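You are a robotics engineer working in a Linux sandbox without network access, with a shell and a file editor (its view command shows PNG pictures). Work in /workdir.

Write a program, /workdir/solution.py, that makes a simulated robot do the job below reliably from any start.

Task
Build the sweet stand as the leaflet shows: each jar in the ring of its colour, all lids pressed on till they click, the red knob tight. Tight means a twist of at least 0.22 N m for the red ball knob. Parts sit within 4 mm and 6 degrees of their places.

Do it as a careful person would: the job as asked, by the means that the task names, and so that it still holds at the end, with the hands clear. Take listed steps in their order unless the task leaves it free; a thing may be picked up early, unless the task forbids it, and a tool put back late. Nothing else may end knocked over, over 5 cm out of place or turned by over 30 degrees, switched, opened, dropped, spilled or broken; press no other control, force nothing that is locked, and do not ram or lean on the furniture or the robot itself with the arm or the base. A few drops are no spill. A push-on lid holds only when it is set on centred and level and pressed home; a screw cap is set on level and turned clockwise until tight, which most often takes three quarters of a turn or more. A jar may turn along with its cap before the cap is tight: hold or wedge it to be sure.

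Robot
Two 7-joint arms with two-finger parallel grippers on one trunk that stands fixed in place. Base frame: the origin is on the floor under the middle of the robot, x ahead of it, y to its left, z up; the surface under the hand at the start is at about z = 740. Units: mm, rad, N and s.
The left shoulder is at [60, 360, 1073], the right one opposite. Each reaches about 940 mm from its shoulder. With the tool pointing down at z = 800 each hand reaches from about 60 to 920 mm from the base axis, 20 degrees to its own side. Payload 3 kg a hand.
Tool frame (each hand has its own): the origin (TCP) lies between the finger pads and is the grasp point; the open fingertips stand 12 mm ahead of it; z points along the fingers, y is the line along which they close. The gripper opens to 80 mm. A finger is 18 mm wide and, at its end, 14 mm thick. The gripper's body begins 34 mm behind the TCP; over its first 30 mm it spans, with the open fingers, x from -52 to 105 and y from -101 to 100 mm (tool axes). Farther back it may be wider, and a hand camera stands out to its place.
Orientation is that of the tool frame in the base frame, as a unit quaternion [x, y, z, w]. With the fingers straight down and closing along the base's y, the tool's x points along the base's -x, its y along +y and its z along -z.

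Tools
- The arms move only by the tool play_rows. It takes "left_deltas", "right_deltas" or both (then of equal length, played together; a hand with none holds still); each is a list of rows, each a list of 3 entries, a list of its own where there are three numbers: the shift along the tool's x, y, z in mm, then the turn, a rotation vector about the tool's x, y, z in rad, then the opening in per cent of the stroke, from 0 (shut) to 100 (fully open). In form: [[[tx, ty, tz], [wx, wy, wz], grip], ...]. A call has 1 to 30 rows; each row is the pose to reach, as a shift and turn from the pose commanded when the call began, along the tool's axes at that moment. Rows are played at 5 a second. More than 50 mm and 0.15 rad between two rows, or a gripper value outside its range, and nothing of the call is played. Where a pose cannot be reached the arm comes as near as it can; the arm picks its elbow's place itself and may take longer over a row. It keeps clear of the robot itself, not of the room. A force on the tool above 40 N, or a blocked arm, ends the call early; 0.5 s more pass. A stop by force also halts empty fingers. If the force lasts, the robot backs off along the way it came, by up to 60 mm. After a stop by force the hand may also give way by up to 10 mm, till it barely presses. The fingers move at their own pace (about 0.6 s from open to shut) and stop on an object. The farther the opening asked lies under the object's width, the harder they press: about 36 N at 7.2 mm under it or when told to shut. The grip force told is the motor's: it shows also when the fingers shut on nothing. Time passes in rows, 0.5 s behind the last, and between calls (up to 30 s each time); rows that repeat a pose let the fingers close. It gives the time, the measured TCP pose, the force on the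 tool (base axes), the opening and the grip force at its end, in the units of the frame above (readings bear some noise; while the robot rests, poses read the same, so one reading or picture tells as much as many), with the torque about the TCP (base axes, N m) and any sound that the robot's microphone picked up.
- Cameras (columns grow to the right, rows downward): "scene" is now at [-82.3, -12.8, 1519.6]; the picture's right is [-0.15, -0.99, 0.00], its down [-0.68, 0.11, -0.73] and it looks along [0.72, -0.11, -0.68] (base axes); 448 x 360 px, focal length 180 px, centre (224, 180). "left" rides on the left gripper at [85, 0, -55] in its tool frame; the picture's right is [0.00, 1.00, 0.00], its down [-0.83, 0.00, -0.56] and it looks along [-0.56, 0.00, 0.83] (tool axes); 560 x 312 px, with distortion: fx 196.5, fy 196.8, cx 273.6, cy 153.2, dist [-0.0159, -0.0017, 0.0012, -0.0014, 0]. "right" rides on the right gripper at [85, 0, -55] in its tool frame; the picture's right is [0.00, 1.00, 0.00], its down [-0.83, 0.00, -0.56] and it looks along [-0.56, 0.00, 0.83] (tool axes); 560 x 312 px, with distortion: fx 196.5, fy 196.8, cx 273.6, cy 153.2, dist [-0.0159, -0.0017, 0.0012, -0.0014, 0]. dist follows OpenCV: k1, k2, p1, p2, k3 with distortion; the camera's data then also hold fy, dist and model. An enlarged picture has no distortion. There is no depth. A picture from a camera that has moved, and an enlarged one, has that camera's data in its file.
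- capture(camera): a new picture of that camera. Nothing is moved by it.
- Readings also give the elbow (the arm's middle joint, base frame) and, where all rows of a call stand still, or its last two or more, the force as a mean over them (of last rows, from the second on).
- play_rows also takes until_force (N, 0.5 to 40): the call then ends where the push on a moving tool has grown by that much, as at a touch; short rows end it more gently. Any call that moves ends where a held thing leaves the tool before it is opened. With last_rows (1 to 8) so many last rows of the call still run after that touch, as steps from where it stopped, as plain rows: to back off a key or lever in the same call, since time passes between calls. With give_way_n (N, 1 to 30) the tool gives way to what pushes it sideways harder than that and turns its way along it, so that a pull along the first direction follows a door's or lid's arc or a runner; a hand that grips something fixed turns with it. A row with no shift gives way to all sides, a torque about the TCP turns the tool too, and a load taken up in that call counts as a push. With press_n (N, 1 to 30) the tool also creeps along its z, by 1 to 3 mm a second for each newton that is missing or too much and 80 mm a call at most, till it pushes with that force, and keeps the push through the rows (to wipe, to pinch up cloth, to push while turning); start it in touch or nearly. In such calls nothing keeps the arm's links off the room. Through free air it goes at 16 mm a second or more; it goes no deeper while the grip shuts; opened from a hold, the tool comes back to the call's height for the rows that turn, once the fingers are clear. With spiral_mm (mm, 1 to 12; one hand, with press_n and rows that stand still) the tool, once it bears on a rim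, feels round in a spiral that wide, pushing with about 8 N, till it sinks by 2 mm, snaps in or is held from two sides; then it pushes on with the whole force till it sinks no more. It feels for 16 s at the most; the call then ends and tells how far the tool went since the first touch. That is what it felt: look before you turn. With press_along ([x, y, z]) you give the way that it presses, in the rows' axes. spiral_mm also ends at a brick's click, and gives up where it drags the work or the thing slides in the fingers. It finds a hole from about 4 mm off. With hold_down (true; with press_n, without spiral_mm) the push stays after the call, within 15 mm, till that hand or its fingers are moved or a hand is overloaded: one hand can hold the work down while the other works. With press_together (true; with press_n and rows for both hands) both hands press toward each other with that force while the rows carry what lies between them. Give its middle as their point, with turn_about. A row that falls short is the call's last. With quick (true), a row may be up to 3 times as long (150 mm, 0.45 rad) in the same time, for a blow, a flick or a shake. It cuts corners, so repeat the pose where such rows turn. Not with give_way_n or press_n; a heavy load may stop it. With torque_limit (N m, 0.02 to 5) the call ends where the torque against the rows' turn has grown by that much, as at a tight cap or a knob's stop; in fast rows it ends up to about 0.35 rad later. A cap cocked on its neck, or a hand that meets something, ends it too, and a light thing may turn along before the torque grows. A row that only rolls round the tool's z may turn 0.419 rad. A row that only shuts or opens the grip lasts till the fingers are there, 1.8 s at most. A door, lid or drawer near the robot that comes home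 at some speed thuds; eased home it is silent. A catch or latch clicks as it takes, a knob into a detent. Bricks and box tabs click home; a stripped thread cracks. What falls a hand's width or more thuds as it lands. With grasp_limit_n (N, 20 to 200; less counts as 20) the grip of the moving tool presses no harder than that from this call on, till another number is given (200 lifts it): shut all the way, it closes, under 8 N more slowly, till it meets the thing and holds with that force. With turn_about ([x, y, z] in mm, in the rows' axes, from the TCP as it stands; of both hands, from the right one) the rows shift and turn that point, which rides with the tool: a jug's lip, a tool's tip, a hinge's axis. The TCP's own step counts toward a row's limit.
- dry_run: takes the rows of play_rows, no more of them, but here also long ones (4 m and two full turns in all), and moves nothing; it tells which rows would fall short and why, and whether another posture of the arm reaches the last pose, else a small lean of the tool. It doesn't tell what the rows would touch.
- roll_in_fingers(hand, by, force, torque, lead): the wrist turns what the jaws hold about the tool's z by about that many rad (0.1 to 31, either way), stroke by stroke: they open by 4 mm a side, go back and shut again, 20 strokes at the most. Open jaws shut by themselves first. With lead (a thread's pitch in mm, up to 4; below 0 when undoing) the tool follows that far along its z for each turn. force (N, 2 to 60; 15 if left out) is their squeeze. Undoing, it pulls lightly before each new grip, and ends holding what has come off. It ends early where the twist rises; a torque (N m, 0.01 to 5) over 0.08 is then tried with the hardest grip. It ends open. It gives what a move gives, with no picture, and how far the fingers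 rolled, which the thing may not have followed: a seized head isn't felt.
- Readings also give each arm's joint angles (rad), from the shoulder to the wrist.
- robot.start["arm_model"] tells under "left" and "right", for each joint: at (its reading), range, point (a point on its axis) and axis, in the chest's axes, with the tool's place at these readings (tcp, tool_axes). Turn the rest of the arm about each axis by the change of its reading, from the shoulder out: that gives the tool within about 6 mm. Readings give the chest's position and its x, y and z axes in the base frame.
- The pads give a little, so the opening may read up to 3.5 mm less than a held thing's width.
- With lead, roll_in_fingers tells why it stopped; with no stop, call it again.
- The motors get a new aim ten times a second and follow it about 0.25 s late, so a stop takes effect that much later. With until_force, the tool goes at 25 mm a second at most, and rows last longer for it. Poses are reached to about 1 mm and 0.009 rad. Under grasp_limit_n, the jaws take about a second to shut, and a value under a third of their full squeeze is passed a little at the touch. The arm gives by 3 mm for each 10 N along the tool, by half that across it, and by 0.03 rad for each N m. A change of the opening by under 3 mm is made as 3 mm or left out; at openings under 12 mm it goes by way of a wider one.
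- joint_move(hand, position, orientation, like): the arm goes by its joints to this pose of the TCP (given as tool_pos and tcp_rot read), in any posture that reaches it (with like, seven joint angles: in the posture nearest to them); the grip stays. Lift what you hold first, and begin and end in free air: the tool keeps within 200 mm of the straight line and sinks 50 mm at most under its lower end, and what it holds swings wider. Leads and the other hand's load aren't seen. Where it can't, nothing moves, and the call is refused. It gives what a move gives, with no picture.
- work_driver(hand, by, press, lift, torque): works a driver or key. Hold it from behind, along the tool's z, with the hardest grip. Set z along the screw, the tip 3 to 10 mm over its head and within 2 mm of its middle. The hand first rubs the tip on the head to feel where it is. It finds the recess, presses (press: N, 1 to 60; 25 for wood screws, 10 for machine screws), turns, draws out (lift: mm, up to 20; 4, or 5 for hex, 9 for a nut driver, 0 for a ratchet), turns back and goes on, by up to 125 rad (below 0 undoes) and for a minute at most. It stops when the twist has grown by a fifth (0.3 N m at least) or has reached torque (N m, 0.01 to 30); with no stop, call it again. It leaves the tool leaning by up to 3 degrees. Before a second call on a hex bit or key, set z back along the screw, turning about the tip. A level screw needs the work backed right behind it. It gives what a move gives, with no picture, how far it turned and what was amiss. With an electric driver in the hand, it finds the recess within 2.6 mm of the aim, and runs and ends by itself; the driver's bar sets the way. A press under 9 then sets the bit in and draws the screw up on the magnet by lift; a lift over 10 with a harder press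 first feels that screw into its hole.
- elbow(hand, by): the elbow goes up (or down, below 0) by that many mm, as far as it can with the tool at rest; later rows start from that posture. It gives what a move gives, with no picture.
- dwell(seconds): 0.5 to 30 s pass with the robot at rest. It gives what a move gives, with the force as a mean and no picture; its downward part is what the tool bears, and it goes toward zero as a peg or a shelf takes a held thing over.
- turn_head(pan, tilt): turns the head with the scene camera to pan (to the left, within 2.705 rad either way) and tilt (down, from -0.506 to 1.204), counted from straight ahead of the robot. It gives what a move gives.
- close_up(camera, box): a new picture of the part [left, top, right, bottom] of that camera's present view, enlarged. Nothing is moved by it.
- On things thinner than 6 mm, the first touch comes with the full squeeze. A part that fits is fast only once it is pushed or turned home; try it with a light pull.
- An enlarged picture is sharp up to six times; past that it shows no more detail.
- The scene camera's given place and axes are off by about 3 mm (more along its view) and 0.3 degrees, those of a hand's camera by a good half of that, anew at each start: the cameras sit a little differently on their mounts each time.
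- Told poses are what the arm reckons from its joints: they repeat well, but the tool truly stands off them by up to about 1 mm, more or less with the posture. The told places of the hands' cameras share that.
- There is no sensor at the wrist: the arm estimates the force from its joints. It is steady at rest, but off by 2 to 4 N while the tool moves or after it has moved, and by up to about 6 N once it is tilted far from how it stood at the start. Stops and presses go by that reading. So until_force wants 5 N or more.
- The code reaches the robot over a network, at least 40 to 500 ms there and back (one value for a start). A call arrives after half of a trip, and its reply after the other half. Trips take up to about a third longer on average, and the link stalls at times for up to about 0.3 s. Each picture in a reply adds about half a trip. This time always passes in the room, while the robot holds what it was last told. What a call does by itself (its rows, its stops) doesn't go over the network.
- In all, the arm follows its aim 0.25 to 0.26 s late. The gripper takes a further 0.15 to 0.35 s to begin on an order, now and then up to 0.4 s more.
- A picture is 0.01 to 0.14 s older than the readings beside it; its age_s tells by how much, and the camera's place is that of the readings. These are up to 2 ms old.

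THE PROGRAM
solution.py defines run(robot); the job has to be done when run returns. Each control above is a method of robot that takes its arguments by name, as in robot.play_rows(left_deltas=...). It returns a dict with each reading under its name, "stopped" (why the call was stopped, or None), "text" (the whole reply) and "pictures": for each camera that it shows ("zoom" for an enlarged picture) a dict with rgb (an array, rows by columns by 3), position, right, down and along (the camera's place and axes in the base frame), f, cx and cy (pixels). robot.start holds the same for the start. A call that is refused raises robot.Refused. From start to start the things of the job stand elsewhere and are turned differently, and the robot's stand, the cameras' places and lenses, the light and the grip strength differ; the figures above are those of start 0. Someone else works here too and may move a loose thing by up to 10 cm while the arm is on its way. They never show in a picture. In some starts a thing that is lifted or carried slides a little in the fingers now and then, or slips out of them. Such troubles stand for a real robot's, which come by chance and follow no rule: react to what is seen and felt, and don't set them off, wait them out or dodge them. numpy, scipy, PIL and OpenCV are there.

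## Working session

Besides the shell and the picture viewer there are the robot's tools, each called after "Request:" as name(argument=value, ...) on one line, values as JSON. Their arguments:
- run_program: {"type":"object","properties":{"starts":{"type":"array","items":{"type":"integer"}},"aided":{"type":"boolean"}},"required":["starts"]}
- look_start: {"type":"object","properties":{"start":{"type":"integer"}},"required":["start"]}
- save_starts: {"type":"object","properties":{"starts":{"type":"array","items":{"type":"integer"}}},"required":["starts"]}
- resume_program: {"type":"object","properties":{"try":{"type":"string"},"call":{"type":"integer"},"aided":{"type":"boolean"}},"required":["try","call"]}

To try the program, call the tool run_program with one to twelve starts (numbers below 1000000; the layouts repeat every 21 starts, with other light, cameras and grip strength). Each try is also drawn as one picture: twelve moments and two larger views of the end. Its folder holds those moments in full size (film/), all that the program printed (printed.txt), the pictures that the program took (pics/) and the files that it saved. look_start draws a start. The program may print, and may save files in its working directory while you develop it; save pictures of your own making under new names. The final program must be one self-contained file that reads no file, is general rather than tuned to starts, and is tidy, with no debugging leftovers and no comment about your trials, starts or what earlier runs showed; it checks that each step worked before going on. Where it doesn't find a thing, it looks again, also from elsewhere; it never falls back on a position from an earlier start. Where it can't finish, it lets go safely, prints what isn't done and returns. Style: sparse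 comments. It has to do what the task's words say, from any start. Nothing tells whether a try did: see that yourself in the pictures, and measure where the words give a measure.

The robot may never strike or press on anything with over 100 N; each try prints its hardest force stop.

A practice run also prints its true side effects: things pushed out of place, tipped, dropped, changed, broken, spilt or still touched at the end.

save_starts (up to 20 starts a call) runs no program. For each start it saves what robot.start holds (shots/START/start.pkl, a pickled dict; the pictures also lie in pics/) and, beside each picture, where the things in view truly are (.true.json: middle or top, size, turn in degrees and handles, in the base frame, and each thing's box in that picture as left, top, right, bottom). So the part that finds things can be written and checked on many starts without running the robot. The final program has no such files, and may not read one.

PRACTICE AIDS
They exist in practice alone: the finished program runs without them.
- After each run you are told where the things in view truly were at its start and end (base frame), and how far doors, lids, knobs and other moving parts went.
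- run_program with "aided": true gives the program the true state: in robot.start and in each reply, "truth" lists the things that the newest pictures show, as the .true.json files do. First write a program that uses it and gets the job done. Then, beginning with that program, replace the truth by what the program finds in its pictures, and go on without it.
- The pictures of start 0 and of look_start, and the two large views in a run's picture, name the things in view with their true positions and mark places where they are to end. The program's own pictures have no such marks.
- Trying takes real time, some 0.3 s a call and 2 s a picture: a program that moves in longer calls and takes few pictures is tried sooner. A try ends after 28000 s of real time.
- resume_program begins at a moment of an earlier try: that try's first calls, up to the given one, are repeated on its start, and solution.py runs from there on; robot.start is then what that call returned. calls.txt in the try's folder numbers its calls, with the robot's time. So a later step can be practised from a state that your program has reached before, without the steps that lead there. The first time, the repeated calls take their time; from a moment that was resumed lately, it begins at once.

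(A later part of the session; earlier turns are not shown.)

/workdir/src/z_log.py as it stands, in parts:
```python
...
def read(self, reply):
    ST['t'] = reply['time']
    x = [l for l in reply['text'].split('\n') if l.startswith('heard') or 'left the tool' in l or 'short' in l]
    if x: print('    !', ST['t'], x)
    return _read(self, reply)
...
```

Request:
run_program(starts=[0,1,2,4,7,9], aided=true)

```text
start 0: the program ran to its end; ended at 838 s after 509 calls; force stops 0; side effects: none; picture: runs/012_start0/film.png
truly, at the start (base frame, mm): sweet stand base middle [752.0, -142.0, 874.0], turned -90.0 degrees; red sweet jar middle [712.0, 181.0, 781.0], turned 108.0 degrees; yellow sweet jar middle [603.0, 104.0, 781.0], turned 27.0 degrees; green sweet jar middle [713.0, 29.0, 781.0], turned 13.0 degrees; blue sweet jar middle [601.0, 256.0, 781.0], turned 13.0 degrees; orange sweet jar middle [603.0, 28.0, 781.0], turned 89.0 degrees; pink sweet jar middle [713.0, 105.0, 781.0], turned -174.0 degrees; purple sweet jar middle [602.0, 180.0, 781.0], turned -112.0 degrees; white sweet jar middle [711.0, 257.0, 781.0], turned 176.0 degrees; long spacer sleeve middle [821.0, 258.0, 806.0], turned 0.0 degrees; short spacer sleeve middle [801.0, 138.0, 774.0], turned -143.0 degrees; upper tier middle [759.0, -513.0, 764.0], turned -90.0 degrees; jar lid middle [596.0, -193.0, 754.0], turned 94.0 degrees; jar lid middle [597.0, -339.0, 758.0], turned -96.0 degrees; jar lid middle [737.0, -342.0, 758.0], turned 0.0 degrees; jar lid middle [825.0, -385.0, 758.0], turned -86.0 degrees
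truly, at the end (base frame, mm): sweet stand base middle [752.0, -142.0, 874.0], turned -90.0 degrees; red sweet jar middle [712.0, 181.0, 781.0], turned 108.0 degrees; yellow sweet jar middle [603.0, 104.0, 781.0], turned 27.0 degrees; green sweet jar middle [814.0, -185.0, 814.0], turned 63.0 degrees; blue sweet jar middle [814.0, -98.0, 814.0], turned -172.0 degrees; orange sweet jar middle [728.0, -71.0, 814.0], turned 13.0 degrees; pink sweet jar middle [713.0, 105.0, 781.0], turned -174.0 degrees; purple sweet jar middle [602.0, 180.0, 781.0], turned -112.0 degrees; white sweet jar middle [711.0, 257.0, 781.0], turned 176.0 degrees; long spacer sleeve middle [821.0, 258.0, 806.0], turned 0.0 degrees; short spacer sleeve middle [802.0, 138.0, 774.0], turned -143.0 degrees; upper tier middle [759.0, -513.0, 764.0], turned -90.0 degrees; jar lid middle [596.0, -193.0, 754.0], turned 94.0 degrees; jar lid middle [597.0, -339.0, 758.0], turned -96.0 degrees; jar lid middle [737.0, -342.0, 758.0], turned 0.0 degrees; jar lid middle [825.0, -385.0, 758.0], turned -86.0 degrees
 take ('right', 'orange jar', 41.0) cpu 5.6
    ! 143.7 ['stopped (right hand): the held thing left the tool; the commanded pose is now the measured one']
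right arm stopped: stopped (right hand): the held thing left the tool; the commanded pose is now the measured one
not seen: orange jar
not seen: orange jar
not seen: orange jar
  [258] survey  cpu 13.1
no way to fetch the part
not seen: orange jar
not seen: orange jar
not seen: orange jar
  [373] survey  cpu 12.8
no way to fetch the part
not seen: orange jar
not seen: orange jar
not seen: orange jar
  [485] survey  cpu 13.5
no way to fetch the part
not seen: orange jar
not seen: orange jar
not seen: orange jar
  [600] survey  cpu 13.3
no way to fetch the part
not seen: orange jar
not seen: orange jar
not seen: orange jar
  [719] survey  cpu 13.2
no way to fetch the part
not seen: orange jar
not seen: orange jar
not seen: orange jar
  [838] survey  cpu 16.7
no way to fetch the part
not done: no way to fetch the part
cpu 115.0694077 
............................................................................................................................................................................................................................................................................................................................................................................................................................................................................................................................................................................................................................................................................................................................................................................................................................................................................................................................................................................................................................................................................................................................................................................................................................................................................................................................................................................................................................................................................................................................................................

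start 1: the program ran to its end; ended at 1562 s after 704 calls; force stops 0; side effects: none; picture: runs/012_start1/film.png
truly, at the start (base frame, mm): sweet stand base middle [778.0, -209.0, 874.0], turned -93.0 degrees; red sweet jar middle [718.0, 141.0, 781.0], turned 105.0 degrees; yellow sweet jar middle [604.0, 70.0, 781.0], turned 24.0 degrees; green sweet jar middle [765.0, -11.0, 781.0], turned 89.0 degrees; blue sweet jar middle [611.0, 222.0, 781.0], turned 10.0 degrees; orange sweet jar middle [601.0, -6.0, 781.0], turned 86.0 degrees; pink sweet jar middle [714.0, 65.0, 781.0], turned -177.0 degrees; purple sweet jar middle [608.0, 146.0, 781.0], turned -115.0 degrees; white sweet jar middle [721.0, 217.0, 781.0], turned 173.0 degrees; long spacer sleeve middle [831.0, 212.0, 806.0], turned -3.0 degrees; short spacer sleeve middle [811.0, 116.0, 774.0], turned -52.0 degrees; upper tier middle [777.0, -557.0, 764.0], turned -90.0 degrees; jar lid middle [595.0, -386.0, 758.0], turned 0.0 degrees; jar lid middle [675.0, -386.0, 758.0], turned 0.0 degrees; jar lid middle [755.0, -386.0, 758.0], turned 0.0 degrees; jar lid middle [842.0, -397.0, 758.0], turned 54.0 degrees
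truly, at the end (base frame, mm): sweet stand base middle [778.0, -209.0, 874.0], turned -93.0 degrees; red sweet jar middle [703.0, -205.0, 813.0], turned 75.0 degrees; yellow sweet jar middle [751.0, -279.0, 813.0], turned 4.0 degrees; green sweet jar middle [838.0, -256.0, 813.0], turned 124.0 degrees; blue sweet jar middle [843.0, -167.0, 813.0], turned -120.0 degrees; orange sweet jar middle [759.0, -135.0, 813.0], turned -4.0 degrees; pink sweet jar middle [751.0, -251.0, 943.0], turned -152.0 degrees; purple sweet jar middle [830.0, -211.0, 943.0], turned 150.0 degrees; white sweet jar middle [753.0, -163.0, 943.0], turned 88.0 degrees; long spacer sleeve middle [778.0, -208.0, 838.0], turned -72.0 degrees; short spacer sleeve middle [778.0, -209.0, 971.0], turned -91.0 degrees; upper tier middle [778.0, -208.0, 921.0], turned -92.0 degrees; jar lid middle [595.0, -386.0, 758.0], turned 0.0 degrees; jar lid middle [751.0, -279.0, 856.0], turned 25.0 degrees; jar lid middle [838.0, -256.0, 856.0], turned -45.0 degrees; jar lid middle [843.0, -167.0, 856.0], turned 74.0 degrees
', [680.0, 120.0, 744.0], None) cpu 4.5
  [1561] plan ('right', 'lid', [640.0, 160.0, 744.0], None) cpu 4.5
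  [1561] plan ('right', 'lid', [600.0, -180.0, 740.0], None) cpu 3.6
  [1561] plan ('right', 'lid', [800.0, 20.0, 744.0], None) cpu 3.1
  [1561] plan ('right', 'lid', [620.0, 20.0, 744.0], None) cpu 6.1
  [1561] plan ('right', 'lid', [680.0, 40.0, 744.0], None) cpu 5.0
  [1561] plan ('right', 'lid', [640.0, 80.0, 744.0], None) cpu 7.8
  [1561] plan ('right', 'lid', [620.0, -120.0, 740.0], None) cpu 3.8
  [1561] plan ('right', 'lid', [740.0, 20.0, 744.0], None) cpu 4.5
  [1561] plan ('right', 'lid', [720.0, 80.0, 744.0], None) cpu 5.3
  [1561] plan ('right', 'lid', [680.0, 120.0, 744.0], None) cpu 4.7
  [1561] plan ('right', 'lid', [640.0, 160.0, 744.0], None) cpu 4.7
  [1561] plan ('right', 'lid', [600.0, -180.0, 740.0], None) cpu 3.7
  [1561] plan ('right', 'lid', [800.0, 20.0, 744.0], None) cpu 3.1
no way to fetch the part
not done: no way to fetch the part
cpu 752.164476455 
............................................................................................................................................................................................................................................................................................................................................................................................................................................................................................................................................................................................................................................................................................................................................................................................................................................................................................................................................................................................................................................................................................................................................................................................................................................................................................................................................................................................................................................................................................................................................................

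start 2: the program ran to its end; ended at 1244 s after 659 calls; force stops 0; side effects: none; picture: runs/012_start2/film.png
truly, at the start (base frame, mm): sweet stand base middle [723.0, -204.0, 874.0], turned -91.0 degrees; red sweet jar middle [820.0, 140.0, 781.0], turned 105.0 degrees; yellow sweet jar middle [611.0, 70.0, 781.0], turned 24.0 degrees; green sweet jar middle [719.0, -9.0, 781.0], turned 11.0 degrees; blue sweet jar middle [616.0, 222.0, 781.0], turned 11.0 degrees; orange sweet jar middle [609.0, -6.0, 781.0], turned 87.0 degrees; pink sweet jar middle [693.0, 119.0, 781.0], turned -174.0 degrees; purple sweet jar middle [614.0, 146.0, 781.0], turned -114.0 degrees; white sweet jar middle [726.0, 219.0, 781.0], turned 174.0 degrees; long spacer sleeve middle [836.0, 216.0, 806.0], turned -2.0 degrees; short spacer sleeve middle [789.0, 66.0, 774.0], turned -152.0 degrees; upper tier middle [774.0, -569.0, 764.0], turned -94.0 degrees; jar lid middle [561.0, -131.0, 754.0], turned 91.0 degrees; jar lid middle [643.0, -387.0, 758.0], turned -113.0 degrees; jar lid middle [764.0, -397.0, 758.0], turned -4.0 degrees; jar lid middle [844.0, -402.0, 758.0], turned -4.0 degrees
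truly, at the end (base frame, mm): sweet stand base middle [723.0, -204.0, 874.0], turned -91.0 degrees; red sweet jar middle [648.0, -201.0, 813.0], turned 140.0 degrees; yellow sweet jar middle [699.0, -275.0, 813.0], turned 1.0 degrees; green sweet jar middle [785.0, -249.0, 813.0], turned 71.0 degrees; blue sweet jar middle [785.0, -160.0, 813.0], turned -179.0 degrees; orange sweet jar middle [702.0, -131.0, 813.0], turned 7.0 degrees; pink sweet jar middle [697.0, -246.0, 943.0], turned -152.0 degrees; purple sweet jar middle [776.0, -204.0, 943.0], turned -123.0 degrees; white sweet jar middle [699.0, -158.0, 943.0], turned 89.0 degrees; long spacer sleeve middle [723.0, -204.0, 838.0], turned 92.0 degrees; short spacer sleeve middle [723.0, -203.0, 971.0], turned -156.0 degrees; upper tier middle [723.0, -203.0, 921.0], turned -91.0 degrees; jar lid middle [699.0, -158.0, 986.0], turned 16.0 degrees; jar lid middle [648.0, -201.0, 856.0], turned -93.0 degrees; jar lid middle [785.0, -249.0, 856.0], turned 31.0 degrees; jar lid middle [785.0, -160.0, 856.0], turned -94.0 degrees
0.0
    ! 1194.7 ['heard: snap']
    #154 locate lid share 0.84 moved [0.9 0.1 0. ] tilt 0.0 err [ 0.5 -0.4  0. ] prior [-0.4 -0.5  0. ]
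  [1199] close_jar white jar DONE cpu 5.0
  [1199] plan ('right', 'lid', [598.0, -461.0, 744.0], [20, -10, 50]) cpu 4.5
    #155 locate lid share 0.89 moved [1.  0.1 0. ] tilt 0.0 
    #156 locate lid share 0.93 moved [-0.3 -0.3  0. ] tilt 0.0 
  [1223] take ('right', 'lid', 14.6) cpu 1.4
    #157 check_hold lid share 0.77 moved [-0.4 -0.5 -0.6] tilt 0.6 
    #157 locate pink jar share 0.46 moved [-8.6 -9.9  0. ] tilt 0.0 err [ -9.6 -10.2   0. ] prior [-1.  -0.2  0. ]
      CHEAT
    #158 check_hold lid share 0.80 moved [-0.1 -0.1 -0.1] tilt 0.8 
    #158 locate pink jar share 0.54 moved [-0.7 -0.5  0. ] tilt 0.0 err [-0.7 -0.5  0. ] prior [0. 0. 0.]
  [1232] sink 968 5.5 force [-1.9 -2.6  2.9] cpu 0.0
    ! 1236.7 ['heard: snap']
    #159 locate lid share 0.81 moved [0.1 0.9 0. ] tilt 0.0 
  [1241] close_jar pink jar DONE cpu 6.3
cpu 180.759353573 
............................................................................................................................................................................................................................................................................................................................................................................................................................................................................................................................................................................................................................................................................................................................................................................................................................................................................................................................................................................................................................................................................................................................................................................................................................................................................................................................................................................................................................................................................................................................................................

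start 4: the program ran to its end; ended at 1635 s after 731 calls; force stops 1, the hardest at 40 N; side effects: none; picture: runs/012_start4/film.png
truly, at the start (base frame, mm): sweet stand base middle [767.0, -153.0, 874.0], turned -90.0 degrees; red sweet jar middle [730.0, 197.0, 781.0], turned 109.0 degrees; yellow sweet jar middle [623.0, 118.0, 781.0], turned 28.0 degrees; green sweet jar middle [827.0, 188.0, 781.0], turned 58.0 degrees; blue sweet jar middle [618.0, 270.0, 781.0], turned 14.0 degrees; orange sweet jar middle [625.0, 42.0, 781.0], turned 90.0 degrees; pink sweet jar middle [746.0, 63.0, 781.0], turned -73.0 degrees; purple sweet jar middle [620.0, 194.0, 781.0], turned -111.0 degrees; white sweet jar middle [728.0, 273.0, 781.0], turned 177.0 degrees; long spacer sleeve middle [838.0, 277.0, 806.0], turned 2.0 degrees; short spacer sleeve middle [843.0, 125.0, 774.0], turned 2.0 degrees; upper tier middle [771.0, -507.0, 764.0], turned -88.0 degrees; jar lid middle [583.0, -343.0, 758.0], turned 2.0 degrees; jar lid middle [663.0, -340.0, 758.0], turned 2.0 degrees; jar lid middle [743.0, -337.0, 758.0], turned 2.0 degrees; jar lid middle [823.0, -334.0, 758.0], turned 2.0 degrees
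truly, at the end (base frame, mm): sweet stand base middle [767.0, -153.0, 874.0], turned -90.0 degrees; red sweet jar middle [692.0, -153.0, 813.0], turned 74.0 degrees; yellow sweet jar middle [745.0, -225.0, 813.0], turned -4.0 degrees; green sweet jar middle [829.0, -197.0, 813.0], turned 117.0 degrees; blue sweet jar middle [829.0, -108.0, 813.0], turned -116.0 degrees; orange sweet jar middle [744.0, -80.0, 813.0], turned 3.0 degrees; pink sweet jar middle [741.0, -197.0, 943.0], turned -3.0 degrees; purple sweet jar middle [818.0, -152.0, 943.0], turned 154.0 degrees; white sweet jar middle [742.0, -108.0, 943.0], turned 73.0 degrees; long spacer sleeve middle [767.0, -153.0, 838.0], turned 104.0 degrees; short spacer sleeve middle [767.0, -153.0, 971.0], turned 0.0 degrees; upper tier middle [767.0, -153.0, 921.0], turned -90.0 degrees; jar lid middle [583.0, -343.0, 758.0], turned 2.0 degrees; jar lid middle [745.0, -225.0, 856.0], turned -13.0 degrees; jar lid middle [829.0, -197.0, 856.0], turned -35.0 degrees; jar lid middle [829.0, -108.0, 856.0], turned 29.0 degrees
[620.0, -240.0, 740.0], None) cpu 3.3
  [1634] plan ('right', 'lid', [780.0, 200.0, 744.0], None) cpu 2.4
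  [1634] plan ('right', 'lid', [780.0, 140.0, 744.0], None) cpu 2.5
  [1634] plan ('right', 'lid', [840.0, 60.0, 744.0], None) cpu 2.4
  [1634] plan ('right', 'lid', [620.0, -60.0, 740.0], None) cpu 3.2
  [1634] plan ('right', 'lid', [720.0, 80.0, 744.0], None) cpu 4.4
  [1634] plan ('right', 'lid', [720.0, 140.0, 744.0], None) cpu 3.2
  [1634] plan ('right', 'lid', [600.0, -180.0, 740.0], None) cpu 3.8
  [1634] plan ('right', 'lid', [780.0, 80.0, 744.0], None) cpu 3.2
  [1634] plan ('right', 'lid', [720.0, 200.0, 744.0], None) cpu 2.8
  [1634] plan ('right', 'lid', [620.0, -240.0, 740.0], None) cpu 3.8
  [1634] plan ('right', 'lid', [780.0, 200.0, 744.0], None) cpu 2.4
  [1634] plan ('right', 'lid', [780.0, 140.0, 744.0], None) cpu 2.7
  [1634] plan ('right', 'lid', [840.0, 60.0, 744.0], None) cpu 2.5
no way to fetch the part
not done: no way to fetch the part
cpu 496.422492229 
............................................................................................................................................................................................................................................................................................................................................................................................................................................................................................................................................................................................................................................................................................................................................................................................................................................................................................................................................................................................................................................................................................................................................................................................................................................................................................................................................................................................................................................................................................................................................................

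start 7: the program ran to its end; ended at 1056 s after 529 calls; force stops 0; side effects: none; picture: runs/012_start7/film.png
truly, at the start (base frame, mm): sweet stand base middle [757.0, -191.0, 874.0], turned -86.0 degrees; red sweet jar middle [717.0, 147.0, 781.0], turned 107.0 degrees; yellow sweet jar middle [560.0, -94.0, 777.0], turned -6.0 degrees; green sweet jar middle [716.0, -5.0, 781.0], turned 12.0 degrees; blue sweet jar middle [591.0, 203.0, 781.0], turned 9.0 degrees; orange sweet jar middle [606.0, -4.0, 781.0], turned 88.0 degrees; pink sweet jar middle [716.0, 71.0, 781.0], turned -175.0 degrees; purple sweet jar middle [621.0, 103.0, 781.0], turned 99.0 degrees; white sweet jar middle [718.0, 223.0, 781.0], turned 175.0 degrees; long spacer sleeve middle [828.0, 222.0, 806.0], turned 0.0 degrees; short spacer sleeve middle [826.0, 17.0, 774.0], turned 123.0 degrees; upper tier middle [778.0, -571.0, 764.0], turned -91.0 degrees; jar lid middle [581.0, -286.0, 754.0], turned 22.0 degrees; jar lid middle [680.0, -398.0, 758.0], turned -1.0 degrees; jar lid middle [760.0, -400.0, 758.0], turned -1.0 degrees; jar lid middle [840.0, -402.0, 758.0], turned -1.0 degrees
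truly, at the end (base frame, mm): sweet stand base middle [757.0, -191.0, 874.0], turned -86.0 degrees; red sweet jar middle [682.0, -196.0, 813.0], turned 67.0 degrees; yellow sweet jar middle [739.0, -263.0, 813.0], turned 4.0 degrees; green sweet jar middle [822.0, -230.0, 813.0], turned 47.0 degrees; blue sweet jar middle [816.0, -141.0, 813.0], turned 159.0 degrees; orange sweet jar middle [730.0, -119.0, 813.0], turned 33.0 degrees; pink sweet jar middle [735.0, -237.0, 943.0], turned -148.0 degrees; purple sweet jar middle [810.0, -186.0, 943.0], turned 80.0 degrees; white sweet jar middle [728.0, -148.0, 943.0], turned 85.0 degrees; long spacer sleeve middle [757.0, -190.0, 838.0], turned 9.0 degrees; short spacer sleeve middle [757.0, -190.0, 971.0], turned 122.0 degrees; upper tier middle [757.0, -190.0, 921.0], turned -86.0 degrees; jar lid middle [735.0, -237.0, 986.0], turned 67.0 degrees; jar lid middle [739.0, -263.0, 856.0], turned -6.0 degrees; jar lid middle [822.0, -230.0, 856.0], turned 38.0 degrees; jar lid middle [816.0, -141.0, 856.0], turned -82.0 degrees
id', [582.0, -286.0, 740.0], [20, 10, 55]) cpu 4.5
    #120 locate lid share 0.79 moved [-0.9  1.   0. ] tilt 0.0 err [0.1 0.6 0. ] prior [ 1.  -0.4  0. ]
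    #121 locate lid share 0.85 moved [ 0.1 -0.1  0. ] tilt 0.0 err [0.2 0.5 0. ] prior [0.1 0.6 0. ]
  [1034] take ('right', 'lid', 14.3) cpu 0.7
    #122 check_hold lid share 0.79 moved [-0.  -0.1  0.4] tilt 0.3 err [-0.8 -0.   0.8] prior [-0.8  0.   0.4]
    #122 locate pink jar share 0.53 moved [ -8.2 -10.    0. ] tilt 0.0 err [ -8.6 -10.    0. ] prior [-0.4 -0.   0. ]
      CHEAT
    #123 check_hold lid share 0.79 moved [-0.1 -0.1  0.1] tilt 0.8 err [-0.7  0.3  0.2] prior [-0.6  0.5  0. ]
    #123 locate pink jar share 0.58 moved [-0.3  0.4  0. ] tilt 0.0 err [-0.3  0.4  0. ] prior [0. 0. 0.]
  [1044] sink 968 5.7 force [2.2 1.1 1.8] cpu 0.0
    ! 1048.5 ['heard: snap']
    #124 locate lid share 0.83 moved [0.4 0.1 0. ] tilt 0.0 err [0.1 0.5 0. ] prior [-0.3  0.4  0. ]
  [1053] close_jar pink jar DONE cpu 5.7
cpu 128.495237297 
............................................................................................................................................................................................................................................................................................................................................................................................................................................................................................................................................................................................................................................................................................................................................................................................................................................................................................................................................................................................................................................................................................................................................................................................................................................................................................................................................................................................................................................................................................................................................................

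start 9: the program ran to its end; ended at 1665 s after 720 calls; force stops 0; side effects: none; picture: runs/012_start9/film.png
truly, at the start (base frame, mm): sweet stand base middle [763.0, -138.0, 874.0], turned -87.0 degrees; red sweet jar middle [719.0, 218.0, 781.0], turned 107.0 degrees; yellow sweet jar middle [629.0, 110.0, 781.0], turned 92.0 degrees; green sweet jar middle [719.0, 66.0, 781.0], turned 13.0 degrees; blue sweet jar middle [609.0, 294.0, 781.0], turned 12.0 degrees; orange sweet jar middle [585.0, -129.0, 777.0], turned -100.0 degrees; pink sweet jar middle [719.0, 142.0, 781.0], turned -175.0 degrees; purple sweet jar middle [609.0, 218.0, 781.0], turned -112.0 degrees; white sweet jar middle [719.0, 294.0, 781.0], turned 175.0 degrees; long spacer sleeve middle [829.0, 293.0, 806.0], turned 0.0 degrees; short spacer sleeve middle [825.0, 90.0, 774.0], turned 0.0 degrees; upper tier middle [788.0, -500.0, 764.0], turned -85.0 degrees; jar lid middle [593.0, -345.0, 758.0], turned 5.0 degrees; jar lid middle [672.0, -338.0, 758.0], turned 5.0 degrees; jar lid middle [753.0, -349.0, 758.0], turned -107.0 degrees; jar lid middle [832.0, -325.0, 758.0], turned 5.0 degrees
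truly, at the end (base frame, mm): sweet stand base middle [763.0, -138.0, 874.0], turned -87.0 degrees; red sweet jar middle [687.0, -141.0, 813.0], turned 72.0 degrees; yellow sweet jar middle [744.0, -210.0, 813.0], turned 72.0 degrees; green sweet jar middle [828.0, -178.0, 813.0], turned 48.0 degrees; blue sweet jar middle [823.0, -90.0, 813.0], turned -92.0 degrees; orange sweet jar middle [737.0, -66.0, 813.0], turned -155.0 degrees; pink sweet jar middle [739.0, -183.0, 943.0], turned -155.0 degrees; purple sweet jar middle [814.0, -134.0, 943.0], turned -133.0 degrees; white sweet jar middle [735.0, -94.0, 943.0], turned 66.0 degrees; long spacer sleeve middle [763.0, -138.0, 838.0], turned 87.0 degrees; short spacer sleeve middle [763.0, -138.0, 971.0], turned 22.0 degrees; upper tier middle [762.0, -138.0, 921.0], turned -87.0 degrees; jar lid middle [593.0, -345.0, 758.0], turned 5.0 degrees; jar lid middle [744.0, -210.0, 856.0], turned 34.0 degrees; jar lid middle [828.0, -178.0, 856.0], turned -131.0 degrees; jar lid middle [823.0, -90.0, 856.0], turned 34.0 degrees
0, 160.0, 744.0], None) cpu 4.5
  [1664] plan ('right', 'lid', [760.0, 160.0, 744.0], None) cpu 2.7
  [1664] plan ('right', 'lid', [600.0, -220.0, 740.0], None) cpu 4.0
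  [1664] plan ('right', 'lid', [640.0, 220.0, 744.0], None) cpu 3.3
  [1664] plan ('right', 'lid', [600.0, -40.0, 740.0], None) cpu 4.1
  [1664] plan ('right', 'lid', [640.0, 100.0, 744.0], None) cpu 5.5
  [1664] plan ('right', 'lid', [600.0, -100.0, 740.0], None) cpu 3.3
  [1664] plan ('right', 'lid', [700.0, 100.0, 744.0], None) cpu 4.5
  [1664] plan ('right', 'lid', [640.0, 160.0, 744.0], None) cpu 4.7
  [1664] plan ('right', 'lid', [600.0, -160.0, 740.0], None) cpu 3.5
  [1664] plan ('right', 'lid', [700.0, 160.0, 744.0], None) cpu 3.3
  [1664] plan ('right', 'lid', [760.0, 160.0, 744.0], None) cpu 2.5
  [1664] plan ('right', 'lid', [600.0, -220.0, 740.0], None) cpu 3.6
  [1664] plan ('right', 'lid', [640.0, 220.0, 744.0], None) cpu 3.2
no way to fetch the part
not done: no way to fetch the part
cpu 636.087651337 
............................................................................................................................................................................................................................................................................................................................................................................................................................................................................................................................................................................................................................................................................................................................................................................................................................................................................................................................................................................................................................................................................................................................................................................................................................................................................................................................................................................................................................................................................................................................................................
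```

```bash
cd /workdir; cat > tmp/flt.py <<'E'
import sys,re
for n in sys.argv[1:]:
    L=open(f'/workdir/runs/{n}/printed.txt').read().split('\n'); print('==',n); last=''; nn=0
    for i,l in enumerate(L):
        m=re.search(r'share ([\d.]+) moved \[(.*?)\] tilt ([\d.]+)(?: err \[(.*?)\])?',l); show=False
        if m and 'mount_from' not in l:
            mv=[abs(float(x)) for x in m[2].split()]; e=[abs(float(x)) for x in m[4].split()] if m[4] else [0]
            show=float(m[1])<.5 or max(e)>2.3 or ('check_hold' in l and (max(mv)>2.5 or float(m[3])>1.5)) or (not m[4] and max(mv)>4)
        elif l.startswith('  ['):
            show='survey' in l or ('plan' in l and 'None' in l and nn<1); nn=nn+1 if 'None' in l else 0
            if 'sink' in l and 'sink' in last and l.split()[2]==last.split()[2]: show=True
            last=l
        elif l.strip() and not l.startswith(('left_','right_','chest','head','time','....','right joints','    #')) and 'snap' not in l and 'CHEAT' not in l: show=True
        if show: print(l[:190])
E
python3 tmp/flt.py 012_start{0,1,2,4,7,9} | uniq | head -230
```

```text
== 012_start0
  [38] survey  cpu 8.2
    #14 check_hold blue jar share 0.25 moved [ 0.2 -0.4  0.1] tilt 0.7 err [ 0.8 -0.5 -6.4] prior [ 0.6 -0.1 -6.5]
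    #14 check_hold blue jar share 0.26 moved [ 0.4 -0.7  0.4] tilt 0.8 err [  1.   -0.8 -10.1] prior [  0.6  -0.1 -10.5]
    #15 check_hold blue jar share 0.49 moved [ 0.8 -1.7  1.8] tilt 1.1 err [ 1.6 -1.4 -2.6] prior [ 0.8  0.3 -4.4]
    #15 check_hold blue jar share 0.34 moved [-1.3  2.7 -0.9] tilt 1.7 err [-0.5  3.  -9.2] prior [ 0.8  0.3 -8.4]
    #15 check_hold blue jar share 0.39 moved [ 0.2 -0.4 -0.4] tilt 0.9 err [  1.   -0.1 -12.8] prior [  0.8   0.3 -12.4]
    ! 143.7 ['stopped (right hand): the held thing left the tool; the commanded pose is now the measured one']
right arm stopped: stopped (right hand): the held thing left the tool; the commanded pose is now the measured one
not seen: orange jar
  [258] survey  cpu 13.1
no way to fetch the part
not seen: orange jar
  [373] survey  cpu 12.8
no way to fetch the part
not seen: orange jar
  [485] survey  cpu 13.5
no way to fetch the part
not seen: orange jar
  [600] survey  cpu 13.3
no way to fetch the part
not seen: orange jar
  [719] survey  cpu 13.2
no way to fetch the part
not seen: orange jar
  [838] survey  cpu 16.7
no way to fetch the part
not done: no way to fetch the part
cpu 115.0694077 
== 012_start1
  [42] survey  cpu 8.5
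    #14 check_hold blue jar share 0.35 moved [ 0.2 -0.5  0.1] tilt 0.0 err [ 0.1 -0.8 -6.9] prior [-0.  -0.4 -7. ]
    #14 check_hold blue jar share 0.30 moved [ 0.3 -0.9 -0. ] tilt 0.3 err [  0.3  -1.3 -11. ] prior [ -0.   -0.4 -11. ]
    #44 locate green jar share 0.66 moved [-9.1  0.2  0. ] tilt 0.0 err [-8.7 -1.5  0. ] prior [ 0.4 -1.6  0. ]
    #49 locate orange jar share 0.63 moved [-3.8 -8.8  0. ] tilt 0.0 err [-4.8 -9.4  0. ] prior [-1.1 -0.6  0. ]
    #54 locate yellow jar share 0.46 moved [-7.9 -5.6  0. ] tilt 0.0 err [-8.1 -7.3  0. ] prior [-0.2 -1.7  0. ]
    #59 locate red jar share 0.67 moved [-8.4 -4.9  0. ] tilt 0.0 err [-9.  -5.9  0. ] prior [-0.6 -1.   0. ]
  [447] plan ('right', 'long sleeve', [830.0, 213.0, 744.0], None) cpu 0.9
  [529] sink 987 22.5 force [-3.2 -3.1 -0.4] cpu 0.0
  [534] sink 987 22.5 force [-3.4 -4.  -0.4] cpu 0.0
  [540] sink 987 14.4 force [-3.5 -3.5  0.4] cpu 0.0
  [547] sink 987 0.5 force [-3.2 -3.  -1.2] cpu 0.0
  [614] sink 987 12.1 force [-2.2 -4.6 -2. ] cpu 0.0
  [620] sink 987 19.9 force [-1.1 -1.8 -0.3] cpu 0.0
  [625] sink 987 20.0 force [-2.1 -2.1 -1.7] cpu 0.0
  [633] sink 987 1.1 force [ 0.5 -4.2 -3.7] cpu 0.0
    #85 check_hold upper tier share 0.49 moved [0.1 0.3 2.8] tilt 0.0 err [ 0.7 -0.9 -2. ] prior [ 0.6 -1.3 -4.9] yaw -0.8 truetilt 1
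    #85 check_hold upper tier share 0.29 moved [0.5 1.9 0.7] tilt 1.3 err [ 1.1  0.6 -8.2] prior [ 0.6 -1.3 -8.9] yaw -0.8 truetilt 1
    #85 check_hold upper tier share 0.25 moved [0.7 2.9 0.8] tilt 3.3 err [  1.3   1.6 -12.1] prior [  0.6  -1.3 -12.9] yaw -0.8 truetilt 1
  [647] plan ('right', 'short sleeve', [810.0, 117.0, 744.0], None) cpu 1.8
    #87 locate short sleeve share 0.73 moved [-1.3  1.   0. ] tilt 0.0 err [-2.6  1.   0. ] prior [-1.3  0.   0. ]
  [735] sink 987 21.0 force [-2.6  1.2  1.8] cpu 0.0
  [740] sink 987 21.2 force [-3.6  0.1  1.1] cpu 0.0
  [746] sink 987 21.0 force [-2.3  2.  -1. ] cpu 0.0
  [752] sink 987 13.1 force [-1.8  0.8  0.4] cpu 0.0
  [761] sink 987 -0.2 force [-3.  -0.3 -0.8] cpu 0.0
    #98 check_hold short sleeve share 0.52 moved [0.7 0.2 2.6] tilt 1.1 err [ 1.  -1.3 -2.1] prior [ 0.3 -1.5 -4.8]
    #98 check_hold short sleeve share 0.34 moved [0.3 0.1 0.7] tilt 1.2 err [ 0.5 -1.4 -8.1] prior [ 0.3 -1.5 -8.8]
    #98 check_hold short sleeve share 0.26 moved [0.1 0.  0.3] tilt 1.2 err [  0.4  -1.5 -12.5] prior [  0.3  -1.5 -12.8]
  [772] plan ('right', 'knob', [836.0, 7.0, 744.0], None) cpu 0.7
    #101 check_hold knob share 0.00 moved [0. 0. 0.] tilt 0.0 
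    #101 check_hold knob share 0.07 moved [0. 0. 0.] tilt 0.0 
    #102 locate knob share 0.44 moved [ 1.2 -0.2  0. ] tilt 0.0 
    #104 check_hold knob share 0.08 moved [0.  0.  0.1] tilt 0.2 
    #104 check_hold knob share 0.25 moved [0.2 0.1 0.2] tilt 0.2 
    #104 check_hold knob share 0.00 moved [0. 0. 0.] tilt 0.2 
    #104 find_rod base share 0.61 moved [-4.7 -6.2  0. ] tilt 0.0 err [-5.4 -4.7  0. ] prior [-0.7  1.5  0. ] yaw 3.0
    #105 check_hold knob share 0.08 moved [0.1 0.  0.1] tilt 0.3 
    #105 check_hold knob share 0.37 moved [0.3 0.1 0.3] tilt 0.3 
    #105 check_hold knob share 0.00 moved [0.  0.  0.1] tilt 0.3 
    #105 find_rod base share 0.00 moved [0. 0. 0.] tilt 0.0 err [0. 0. 0.] prior [0. 0. 0.] yaw 3.0
knob touch -0.8223786011167249 [-0.2  1.8 -2.3]
fingers rolled: 12.008
strokes: 6
fingers rolled: 12.008
strokes: 6
fingers rolled: 9.687
strokes: 6
stopped: the twist at the wrist rose to the torque asked for
    #113 check_hold purple jar share 0.41 moved [-0.3  0.  -0.9] tilt 0.6 err [-0.5 -0.7 -0.6] prior [-0.2 -0.7  0.3]
    #113 check_hold purple jar share 0.30 moved [ 0.7 -0.1  0.6] tilt 0.7 err [ 0.5 -0.8 -3.1] prior [-0.2 -0.7 -3.7]
    #113 check_hold purple jar share 0.24 moved [-0.2  0.  -0.2] tilt 0.6 err [-0.4 -0.7 -7.8] prior [-0.2 -0.7 -7.7]
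    #113 check_hold purple jar share 0.32 moved [-0.2  0.1  0.1] tilt 0.7 err [ -0.4  -0.7 -11.6] prior [ -0.2  -0.7 -11.7]
    #114 check_hold purple jar share 0.34 moved [-0.3  0.  -0.2] tilt 0.3 err [-0.6 -0.5  1. ] prior [-0.3 -0.6  1.1]
    #114 check_hold purple jar share 0.30 moved [ 0.8 -0.1  0.3] tilt 0.5 err [ 0.5 -0.6 -2.6] prior [-0.3 -0.6 -2.9]
    #114 check_hold purple jar share 0.27 moved [ 1.1 -0.1  0.4] tilt 0.7 err [ 0.8 -0.7 -6.5] prior [-0.3 -0.6 -6.9]
    #114 check_hold purple jar share 0.22 moved [0.1 0.  0.2] tilt 0.3 err [ -0.2  -0.5 -10.7] prior [ -0.3  -0.6 -10.9]
    #115 locate purple jar share 0.00 moved [0. 0. 0.] tilt 0.0 err [-0.8 -0.8  0. ] prior [-0.8 -0.8  0. ]
    #118 check_hold white jar share 0.30 moved [ 1.  -1.   0.8] tilt 1.0 err [ 1.2 -1.7 -6.4] prior [ 0.3 -0.8 -7.2]
    #118 check_hold white jar share 0.24 moved [ 1.3 -1.3  0.8] tilt 1.4 err [  1.6  -2.1 -10.4] prior [  0.3  -0.8 -11.2]
    #118 locate upper tier share 0.77 moved [ 2.  -1.5  0. ] tilt 0.0 err [ 0.3 -2.5  0. ] prior [-1.7 -1.   0. ] yaw 0.2
    #119 check_hold white jar share 0.32 moved [ 1.4 -1.3  1.5] tilt 0.7 err [ 1.6 -2.9 -3.1] prior [ 0.3 -1.6 -4.7]
    #119 check_hold white jar share 0.49 moved [-0.8  0.7  0.2] tilt 0.1 err [-0.5 -0.9 -8.5] prior [ 0.3 -1.6 -8.7]
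    #119 check_hold white jar share 0.35 moved [ 0.8 -0.8  0.3] tilt 0.6 err [  1.1  -2.4 -12.3] prior [  0.3  -1.6 -12.7]
    #128 locate purple jar share 0.00 moved [0. 0. 0.] tilt 0.0 err [0. 0. 0.] prior [0. 0. 0.]
    #129 check_hold lid share 0.22 moved [ 0. -0. -0.] tilt 0.0 
    #129 check_hold lid share 0.09 moved [-0.1 -0.  -0.1] tilt 0.0 
    #129 check_hold lid share 0.18 moved [-0.3 -0.  -0.2] tilt 0.0 
    #129 check_hold lid share 0.07 moved [0.2 0.  0.2] tilt 0.0 
    #129 locate purple jar share 0.00 moved [0. 0. 0.] tilt 0.0 err [0. 0. 0.] prior [0. 0. 0.]
    #130 locate lid share 0.00 moved [0. 0. 0.] tilt 0.0 
the lid is not where it was
  [1209] survey  cpu 1.2
  [1209] plan ('right', 'lid', [594.0, -463.0, 744.0], None) cpu 5.8
no way to fetch the part
  [1280] survey  cpu 1.3
  [1280] plan ('right', 'lid', [594.0, -463.0, 744.0], None) cpu 5.6
no way to fetch the part
  [1353] survey  cpu 1.2
  [1353] plan ('right', 'lid', [594.0, -463.0, 744.0], None) cpu 6.0
no way to fetch the part
  [1423] survey  cpu 1.2
  [1423] plan ('right', 'lid', [594.0, -463.0, 744.0], None) cpu 6.2
no way to fetch the part
  [1492] survey  cpu 1.2
  [1492] plan ('right', 'lid', [594.0, -463.0, 744.0], None) cpu 6.1
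no way to fetch the part
  [1561] survey  cpu 1.5
  [1561] plan ('right', 'lid', [594.0, -463.0, 744.0], None) cpu 6.9
no way to fetch the part
not done: no way to fetch the part
cpu 752.164476455 
== 012_start2
  [37] survey  cpu 8.2
    #14 check_hold blue jar share 0.52 moved [ 0.2 -2.4  0.9] tilt 1.5 err [ 0.1 -2.7 -2.4] prior [-0.1 -0.3 -3.3]
    #14 check_hold blue jar share 0.31 moved [ 0.2 -1.8  0.8] tilt 1.5 err [ 0.1 -2.1 -6.5] prior [-0.1 -0.3 -7.3]
    #14 check_hold blue jar share 0.32 moved [ 0.2 -1.7  0.3] tilt 1.5 err [  0.1  -2.  -11. ] prior [ -0.1  -0.3 -11.3]
    #15 locate base share 0.47 moved [-0.4  0.2  0. ] tilt 0.0 err [-0.3 -0.6  0. ] prior [ 0.1 -0.8  0. ] yaw -0.4
    #25 check_hold orange jar share 0.58 moved [ 1.3 -0.7  0.8] tilt 1.1 err [ 1.6 -1.2 -3.1] prior [ 0.3 -0.5 -3.8]
    #25 check_hold orange jar share 0.30 moved [ 2.4 -1.4  0.5] tilt 2.1 err [ 2.7 -1.9 -7.4] prior [ 0.3 -0.5 -7.8]
    #25 check_hold orange jar share 0.34 moved [-3.3  1.9 -0.4] tilt 2.5 err [ -3.1   1.4 -12.3] prior [  0.3  -0.5 -11.8]
  [176] plan ('right', 'red jar', [819.0, 140.0, 744.0], None) cpu 2.1
    #42 locate blue jar share 0.47 moved [-0.2  8.4  0. ] tilt 0.0 err [-0.3  8.5  0. ] prior [-0.1  0.1  0. ]
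    #47 locate green jar share 0.70 moved [-9.7 -0.3  0. ] tilt 0.0 err [-9.4 -1.2  0. ] prior [ 0.3 -0.9  0. ]
    #52 locate orange jar share 0.62 moved [-3.8 -8.2  0. ] tilt 0.0 err [-4.5 -7.9  0. ] prior [-0.7  0.3  0. ]
    #56 locate lid share 0.12 moved [ 2.3 -1.2  0. ] tilt 0.0 
the lid is not where it was
  [416] survey  cpu 4.1
    #68 locate yellow jar share 0.64 moved [-8.4 -4.1  0. ] tilt 0.0 err [-9.2 -4.7  0. ] prior [-0.8 -0.6  0. ]
    #73 locate red jar share 0.71 moved [-7.7 -5.5  0. ] tilt 0.0 err [-8.5 -6.   0. ] prior [-0.8 -0.5  0. ]
  [486] plan ('right', 'long sleeve', [835.0, 216.0, 744.0], None) cpu 1.0
right arm: it found no way there; nothing moved
  [597] survey  cpu 4.5
    #108 check_hold short sleeve share 0.40 moved [ 0.1 -0.   1.1] tilt 0.5 err [-0.9 -0.7 -2.5] prior [-1.  -0.7 -3.6]
    #108 check_hold short sleeve share 0.31 moved [-0.1 -0.1  0.1] tilt 0.5 err [-1.1 -0.7 -7.5] prior [-1.  -0.7 -7.6]
    #108 check_hold short sleeve share 0.29 moved [-0.1 -0.1 -0. ] tilt 0.5 err [ -1.1  -0.7 -11.6] prior [ -1.   -0.7 -11.6]
    #109 check_hold short sleeve share 0.44 moved [0.2 0.  2.4] tilt 0.3 err [-0.7 -0.4 -1.7] prior [-0.9 -0.5 -4.1]
    #109 check_hold short sleeve share 0.29 moved [-0.1 -0.  -0.1] tilt 0.3 err [-1.  -0.5 -8.2] prior [-0.9 -0.5 -8.1]
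    #109 check_hold short sleeve share 0.29 moved [-0. -0. -0.] tilt 0.3 err [ -1.   -0.5 -12.1] prior [ -0.9  -0.5 -12.1]
    #110 check_hold short sleeve share 0.41 moved [0.4 0.1 1.9] tilt 0.3 err [-1.  -0.1 -1.9] prior [-1.4 -0.2 -3.8] truetilt 1
    #110 check_hold short sleeve share 0.30 moved [ 0.  0. -0.] tilt 0.3 err [-1.4 -0.2 -7.8] prior [-1.4 -0.2 -7.8] truetilt 1
    #110 check_hold short sleeve share 0.28 moved [0. 0. 0.] tilt 0.3 err [ -1.4  -0.2 -11.8] prior [ -1.4  -0.2 -11.8] truetilt 1
  [757] sink 987 20.4 force [-1.8 -0.7  0.7] cpu 0.0
    #111 check_hold short sleeve share 0.39 moved [0.3 0.1 1.3] tilt 0.9 err [-1.3 -0.6 -2.8] prior [-1.5 -0.7 -4.2] truetilt 1
    #111 check_hold short sleeve share 0.30 moved [-0.   0.   0.2] tilt 0.9 err [-1.5 -0.7 -8. ] prior [-1.5 -0.7 -8.2] truetilt 1
    #111 check_hold short sleeve share 0.28 moved [0. 0. 0.] tilt 0.9 err [ -1.5  -0.7 -12.2] prior [ -1.5  -0.7 -12.2] truetilt 1
  [762] sink 987 13.3 force [-1.8 -0.7  2.1] cpu 0.0
    #112 check_hold short sleeve share 0.43 moved [0.2 0.  2.8] tilt 0.9 err [-0.9 -0.2 -1.5] prior [-1.1 -0.2 -4.3] truetilt 1
    #112 check_hold short sleeve share 0.30 moved [-0.  -0.  -0.2] tilt 0.9 err [-1.1 -0.2 -8.4] prior [-1.1 -0.2 -8.3] truetilt 1
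    #112 check_hold short sleeve share 0.29 moved [0.1 0.  0. ] tilt 1.0 err [ -1.   -0.2 -12.3] prior [ -1.1  -0.2 -12.3] truetilt 1
  [769] sink 987 0.1 force [-1.3 -0.5  3.1] cpu 0.0
    #113 check_hold short sleeve share 0.36 moved [0.3 0.1 2.2] tilt 0.8 err [-0.2 -0.5 -1.6] prior [-0.5 -0.6 -3.8] truetilt 1
    #113 check_hold short sleeve share 0.29 moved [-0.1 -0.  -0. ] tilt 0.7 err [-0.6 -0.6 -7.8] prior [-0.5 -0.6 -7.8] truetilt 1
    #113 check_hold short sleeve share 0.27 moved [-0.  0.  0.] tilt 0.8 err [ -0.5  -0.6 -11.8] prior [ -0.5  -0.6 -11.8] truetilt 1
  [779] plan ('right', 'knob', [801.0, -4.0, 744.0], None) cpu 0.5
    #116 check_hold knob share 0.00 moved [0. 0. 0.] tilt 0.3 
    #117 locate knob share 0.41 moved [-0.7 -1.2  0. ] tilt 0.0 
    #119 check_hold knob share 0.49 moved [0.1 0.  0.2] tilt 0.5 
    #119 check_hold knob share 0.03 moved [-0.  -0.  -0.1] tilt 0.5 
    #119 check_hold knob share 0.23 moved [0.4 0.1 0.4] tilt 0.5 
    #119 check_hold knob share 0.00 moved [0. 0. 0.] tilt 0.5 
    #119 find_rod base share 0.60 moved [-6.  -3.6  0. ] tilt 0.0 err [-5.9 -3.4  0. ] prior [0.1 0.1 0. ] yaw 1.0
    #120 check_hold knob share 0.45 moved [0.1 0.  0.2] tilt 0.6 
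    #120 check_hold knob share 0.00 moved [0. 0. 0.] tilt 0.6 
    #120 check_hold knob share 0.16 moved [0.4 0.1 0.3] tilt 0.6 
    #120 check_hold knob share 0.02 moved [0.  0.  0.1] tilt 0.6 
    #120 find_rod base share 0.00 moved [0. 0. 0.] tilt 0.0 err [0. 0. 0.] prior [0. 0. 0.] yaw 1.0
knob touch -1.4401325564346052 [0.6 0.3 3. ]
fingers rolled: 12.008
strokes: 6
fingers rolled: 12.008
strokes: 6
fingers rolled: 9.966
strokes: 6
stopped: the twist at the wrist rose to the torque asked for
    #128 check_hold purple jar share 0.46 moved [ 1.  -0.4  0.6] tilt 0.6 err [ 0.9 -0.2 -2.3] prior [-0.1  0.2 -2.9]
    #128 check_hold purple jar share 0.33 moved [ 2.6 -0.9  0.3] tilt 1.6 err [ 2.5 -0.7 -6.6] prior [-0.1  0.2 -6.9]
    #128 check_hold purple jar share 0.19 moved [ 3.1 -1.1  0.1] tilt 2.2 err [  3.1  -0.9 -10.7] prior [ -0.1   0.2 -10.9]
    #129 check_hold purple jar share 0.49 moved [ 0.1 -0.1 -0.3] tilt 0.9 err [ 0.2 -0.3 -0.4] prior [ 0.  -0.3 -0. ]
    #129 check_hold purple jar share 0.41 moved [ 1.8 -0.6  0.5] tilt 1.2 err [ 1.8 -0.9 -3.6] prior [ 0.  -0.3 -4. ]
    #129 check_hold purple jar share 0.27 moved [ 3.7 -1.4  0.7] tilt 2.5 err [ 3.8 -1.6 -7.4] prior [ 0.  -0.3 -8. ]
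    #129 check_hold purple jar share 0.16 moved [ 3.3 -1.2  0.5] tilt 2.6 err [  3.4  -1.5 -11.6] prior [  0.   -0.3 -12. ]
    #133 check_hold white jar share 0.49 moved [ 0.3 -0.3  1.4] tilt 0.0 err [-0.  -0.9 -1.3] prior [-0.3 -0.6 -2.7]
    #133 check_hold white jar share 0.29 moved [ 0.7 -0.8  0.8] tilt 0.4 err [ 0.4 -1.4 -5.9] prior [-0.3 -0.6 -6.7]
    #133 check_hold white jar share 0.27 moved [ 0.3 -0.3  0.7] tilt 0.0 err [ -0.1  -0.9 -10. ] prior [ -0.3  -0.6 -10.7]
    #134 check_hold white jar share 0.26 moved [ 1.2 -1.4  1.3] tilt 0.0 err [ 0.3 -0.8 -2.2] prior [-0.9  0.5 -3.5]
    #134 check_hold white jar share 0.40 moved [ 0.3 -0.3  0.4] tilt 0.0 err [-0.6  0.2 -7.1] prior [-0.9  0.5 -7.5]
    #134 check_hold white jar share 0.36 moved [-1.9  2.3 -0.5] tilt 1.7 err [ -2.8   2.8 -12. ] prior [ -0.9   0.5 -11.5]
    #138 check_hold pink jar share 0.46 moved [0.9 1.3 0.6] tilt 0.9 err [-0.4  0.6 -2.3] prior [-1.2 -0.7 -2.9]
    #138 check_hold pink jar share 0.24 moved [1.  1.6 0.7] tilt 1.3 err [-0.2  0.9 -6.1] prior [-1.2 -0.7 -6.9]
    #138 check_hold pink jar share 0.22 moved [ 0.3  0.4 -0. ] tilt 0.6 err [ -0.9  -0.3 -10.9] prior [ -1.2  -0.7 -10.9]
    #140 check_hold pink jar share 0.44 moved [0.1 0.1 0.3] tilt 0.0 err [-0.6 -0.8 -3. ] prior [-0.7 -0.9 -3.3]
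    #140 check_hold pink jar share 0.36 moved [0.8 1.4 0.8] tilt 0.8 err [ 0.1  0.4 -6.5] prior [-0.7 -0.9 -7.3]
    #140 check_hold pink jar share 0.30 moved [1.5 2.5 0.9] tilt 2.0 err [  0.7   1.6 -10.4] prior [ -0.7  -0.9 -11.3]
  [1109] sink 902 13.0 force [-1.4 -0.6  3.1] cpu 0.0
    #141 check_hold pink jar share 0.39 moved [1.  1.8 1.1] tilt 1.0 err [ 0.1  0.7 -2.6] prior [-0.9 -1.1 -3.7]
    #141 check_hold pink jar share 0.32 moved [0.8 1.4 0.7] tilt 0.9 err [-0.1  0.2 -7. ] prior [-0.9 -1.1 -7.7]
    #141 check_hold pink jar share 0.34 moved [0.2 0.4 0.2] tilt 0.0 err [ -0.7  -0.8 -11.6] prior [ -0.9  -1.1 -11.7]
  [1113] sink 902 13.2 force [-1.5 -2.1  2.8] cpu 0.0
    #142 check_hold pink jar share 0.35 moved [0.7 1.2 0.8] tilt 0.5 err [-0.5  0.6 -3. ] prior [-1.2 -0.6 -3.8]
    #142 check_hold pink jar share 0.34 moved [0.9 1.5 0.7] tilt 1.0 err [-0.3  0.9 -7.1] prior [-1.2 -0.6 -7.8]
    #142 check_hold pink jar share 0.34 moved [0.3 0.5 0.2] tilt 0.0 err [ -0.9  -0.1 -11.7] prior [ -1.2  -0.6 -11.8]
  [1117] sink 902 10.1 force [-1.  -2.7 -0.9] cpu 0.0
    #143 check_hold pink jar share 0.45 moved [0.3 0.5 0.7] tilt 0.0 err [-0.3  0.4 -2.2] prior [-0.6 -0.1 -2.9] truetilt 1
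    #143 check_hold pink jar share 0.37 moved [0.5 0.9 0.6] tilt 0.1 err [-0.1  0.8 -6.4] prior [-0.6 -0.1 -6.9] truetilt 1
    #143 check_hold pink jar share 0.24 moved [1.3 2.2 0.9] tilt 1.6 err [  0.7   2.1 -10. ] prior [ -0.6  -0.1 -10.9] truetilt 1
  [1123] sink 902 4.4 force [-2.1 -0.7  5.1] cpu 0.0
    #147 locate purple jar share 0.00 moved [0. 0. 0.] tilt 0.0 err [-0.4  0.3  0. ] prior [-0.4  0.3  0. ]
    #148 check_hold lid share 0.28 moved [ 0. -0.  0.] tilt 0.0 
    #148 check_hold lid share 0.13 moved [0.4 0.  0.2] tilt 0.0 
    #148 check_hold lid share 0.12 moved [ 0.2  0.  -0. ] tilt 0.0 
    #148 check_hold lid share 0.17 moved [0.1 0.  0. ] tilt 0.0 
    #148 locate purple jar share 0.00 moved [0. 0. 0.] tilt 0.0 err [0. 0. 0.] prior [0. 0. 0.]
    #152 check_hold lid share 0.21 moved [ 0.4 -0.6  1.2] tilt 0.0 err [ 0.1 -0.7 -3.5] prior [-0.4 -0.1 -4.8]
    #152 check_hold lid share 0.15 moved [-0.2  0.2 -0.6] tilt 0.0 err [-0.5  0.1 -9.3] prior [-0.4 -0.1 -8.8]
    #152 check_hold lid share 0.16 moved [ 0.  -0.1  0.4] tilt 0.4 err [ -0.3  -0.1 -12.4] prior [ -0.4  -0.1 -12.8]
    #157 locate pink jar share 0.46 moved [-8.6 -9.9  0. ] tilt 0.0 err [ -9.6 -10.2   0. ] prior [-1.  -0.2  0. ]
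cpu 180.759353573 
== 012_start4
  [40] survey  cpu 8.5Traceback (most recent call last):
  File "/workdir/tmp/flt.py", line 14, in <module>
    if show: print(l[:190])
             ~~~~~^^^^^^^^^
BrokenPipeError: [Errno 32] Broken pipe
```

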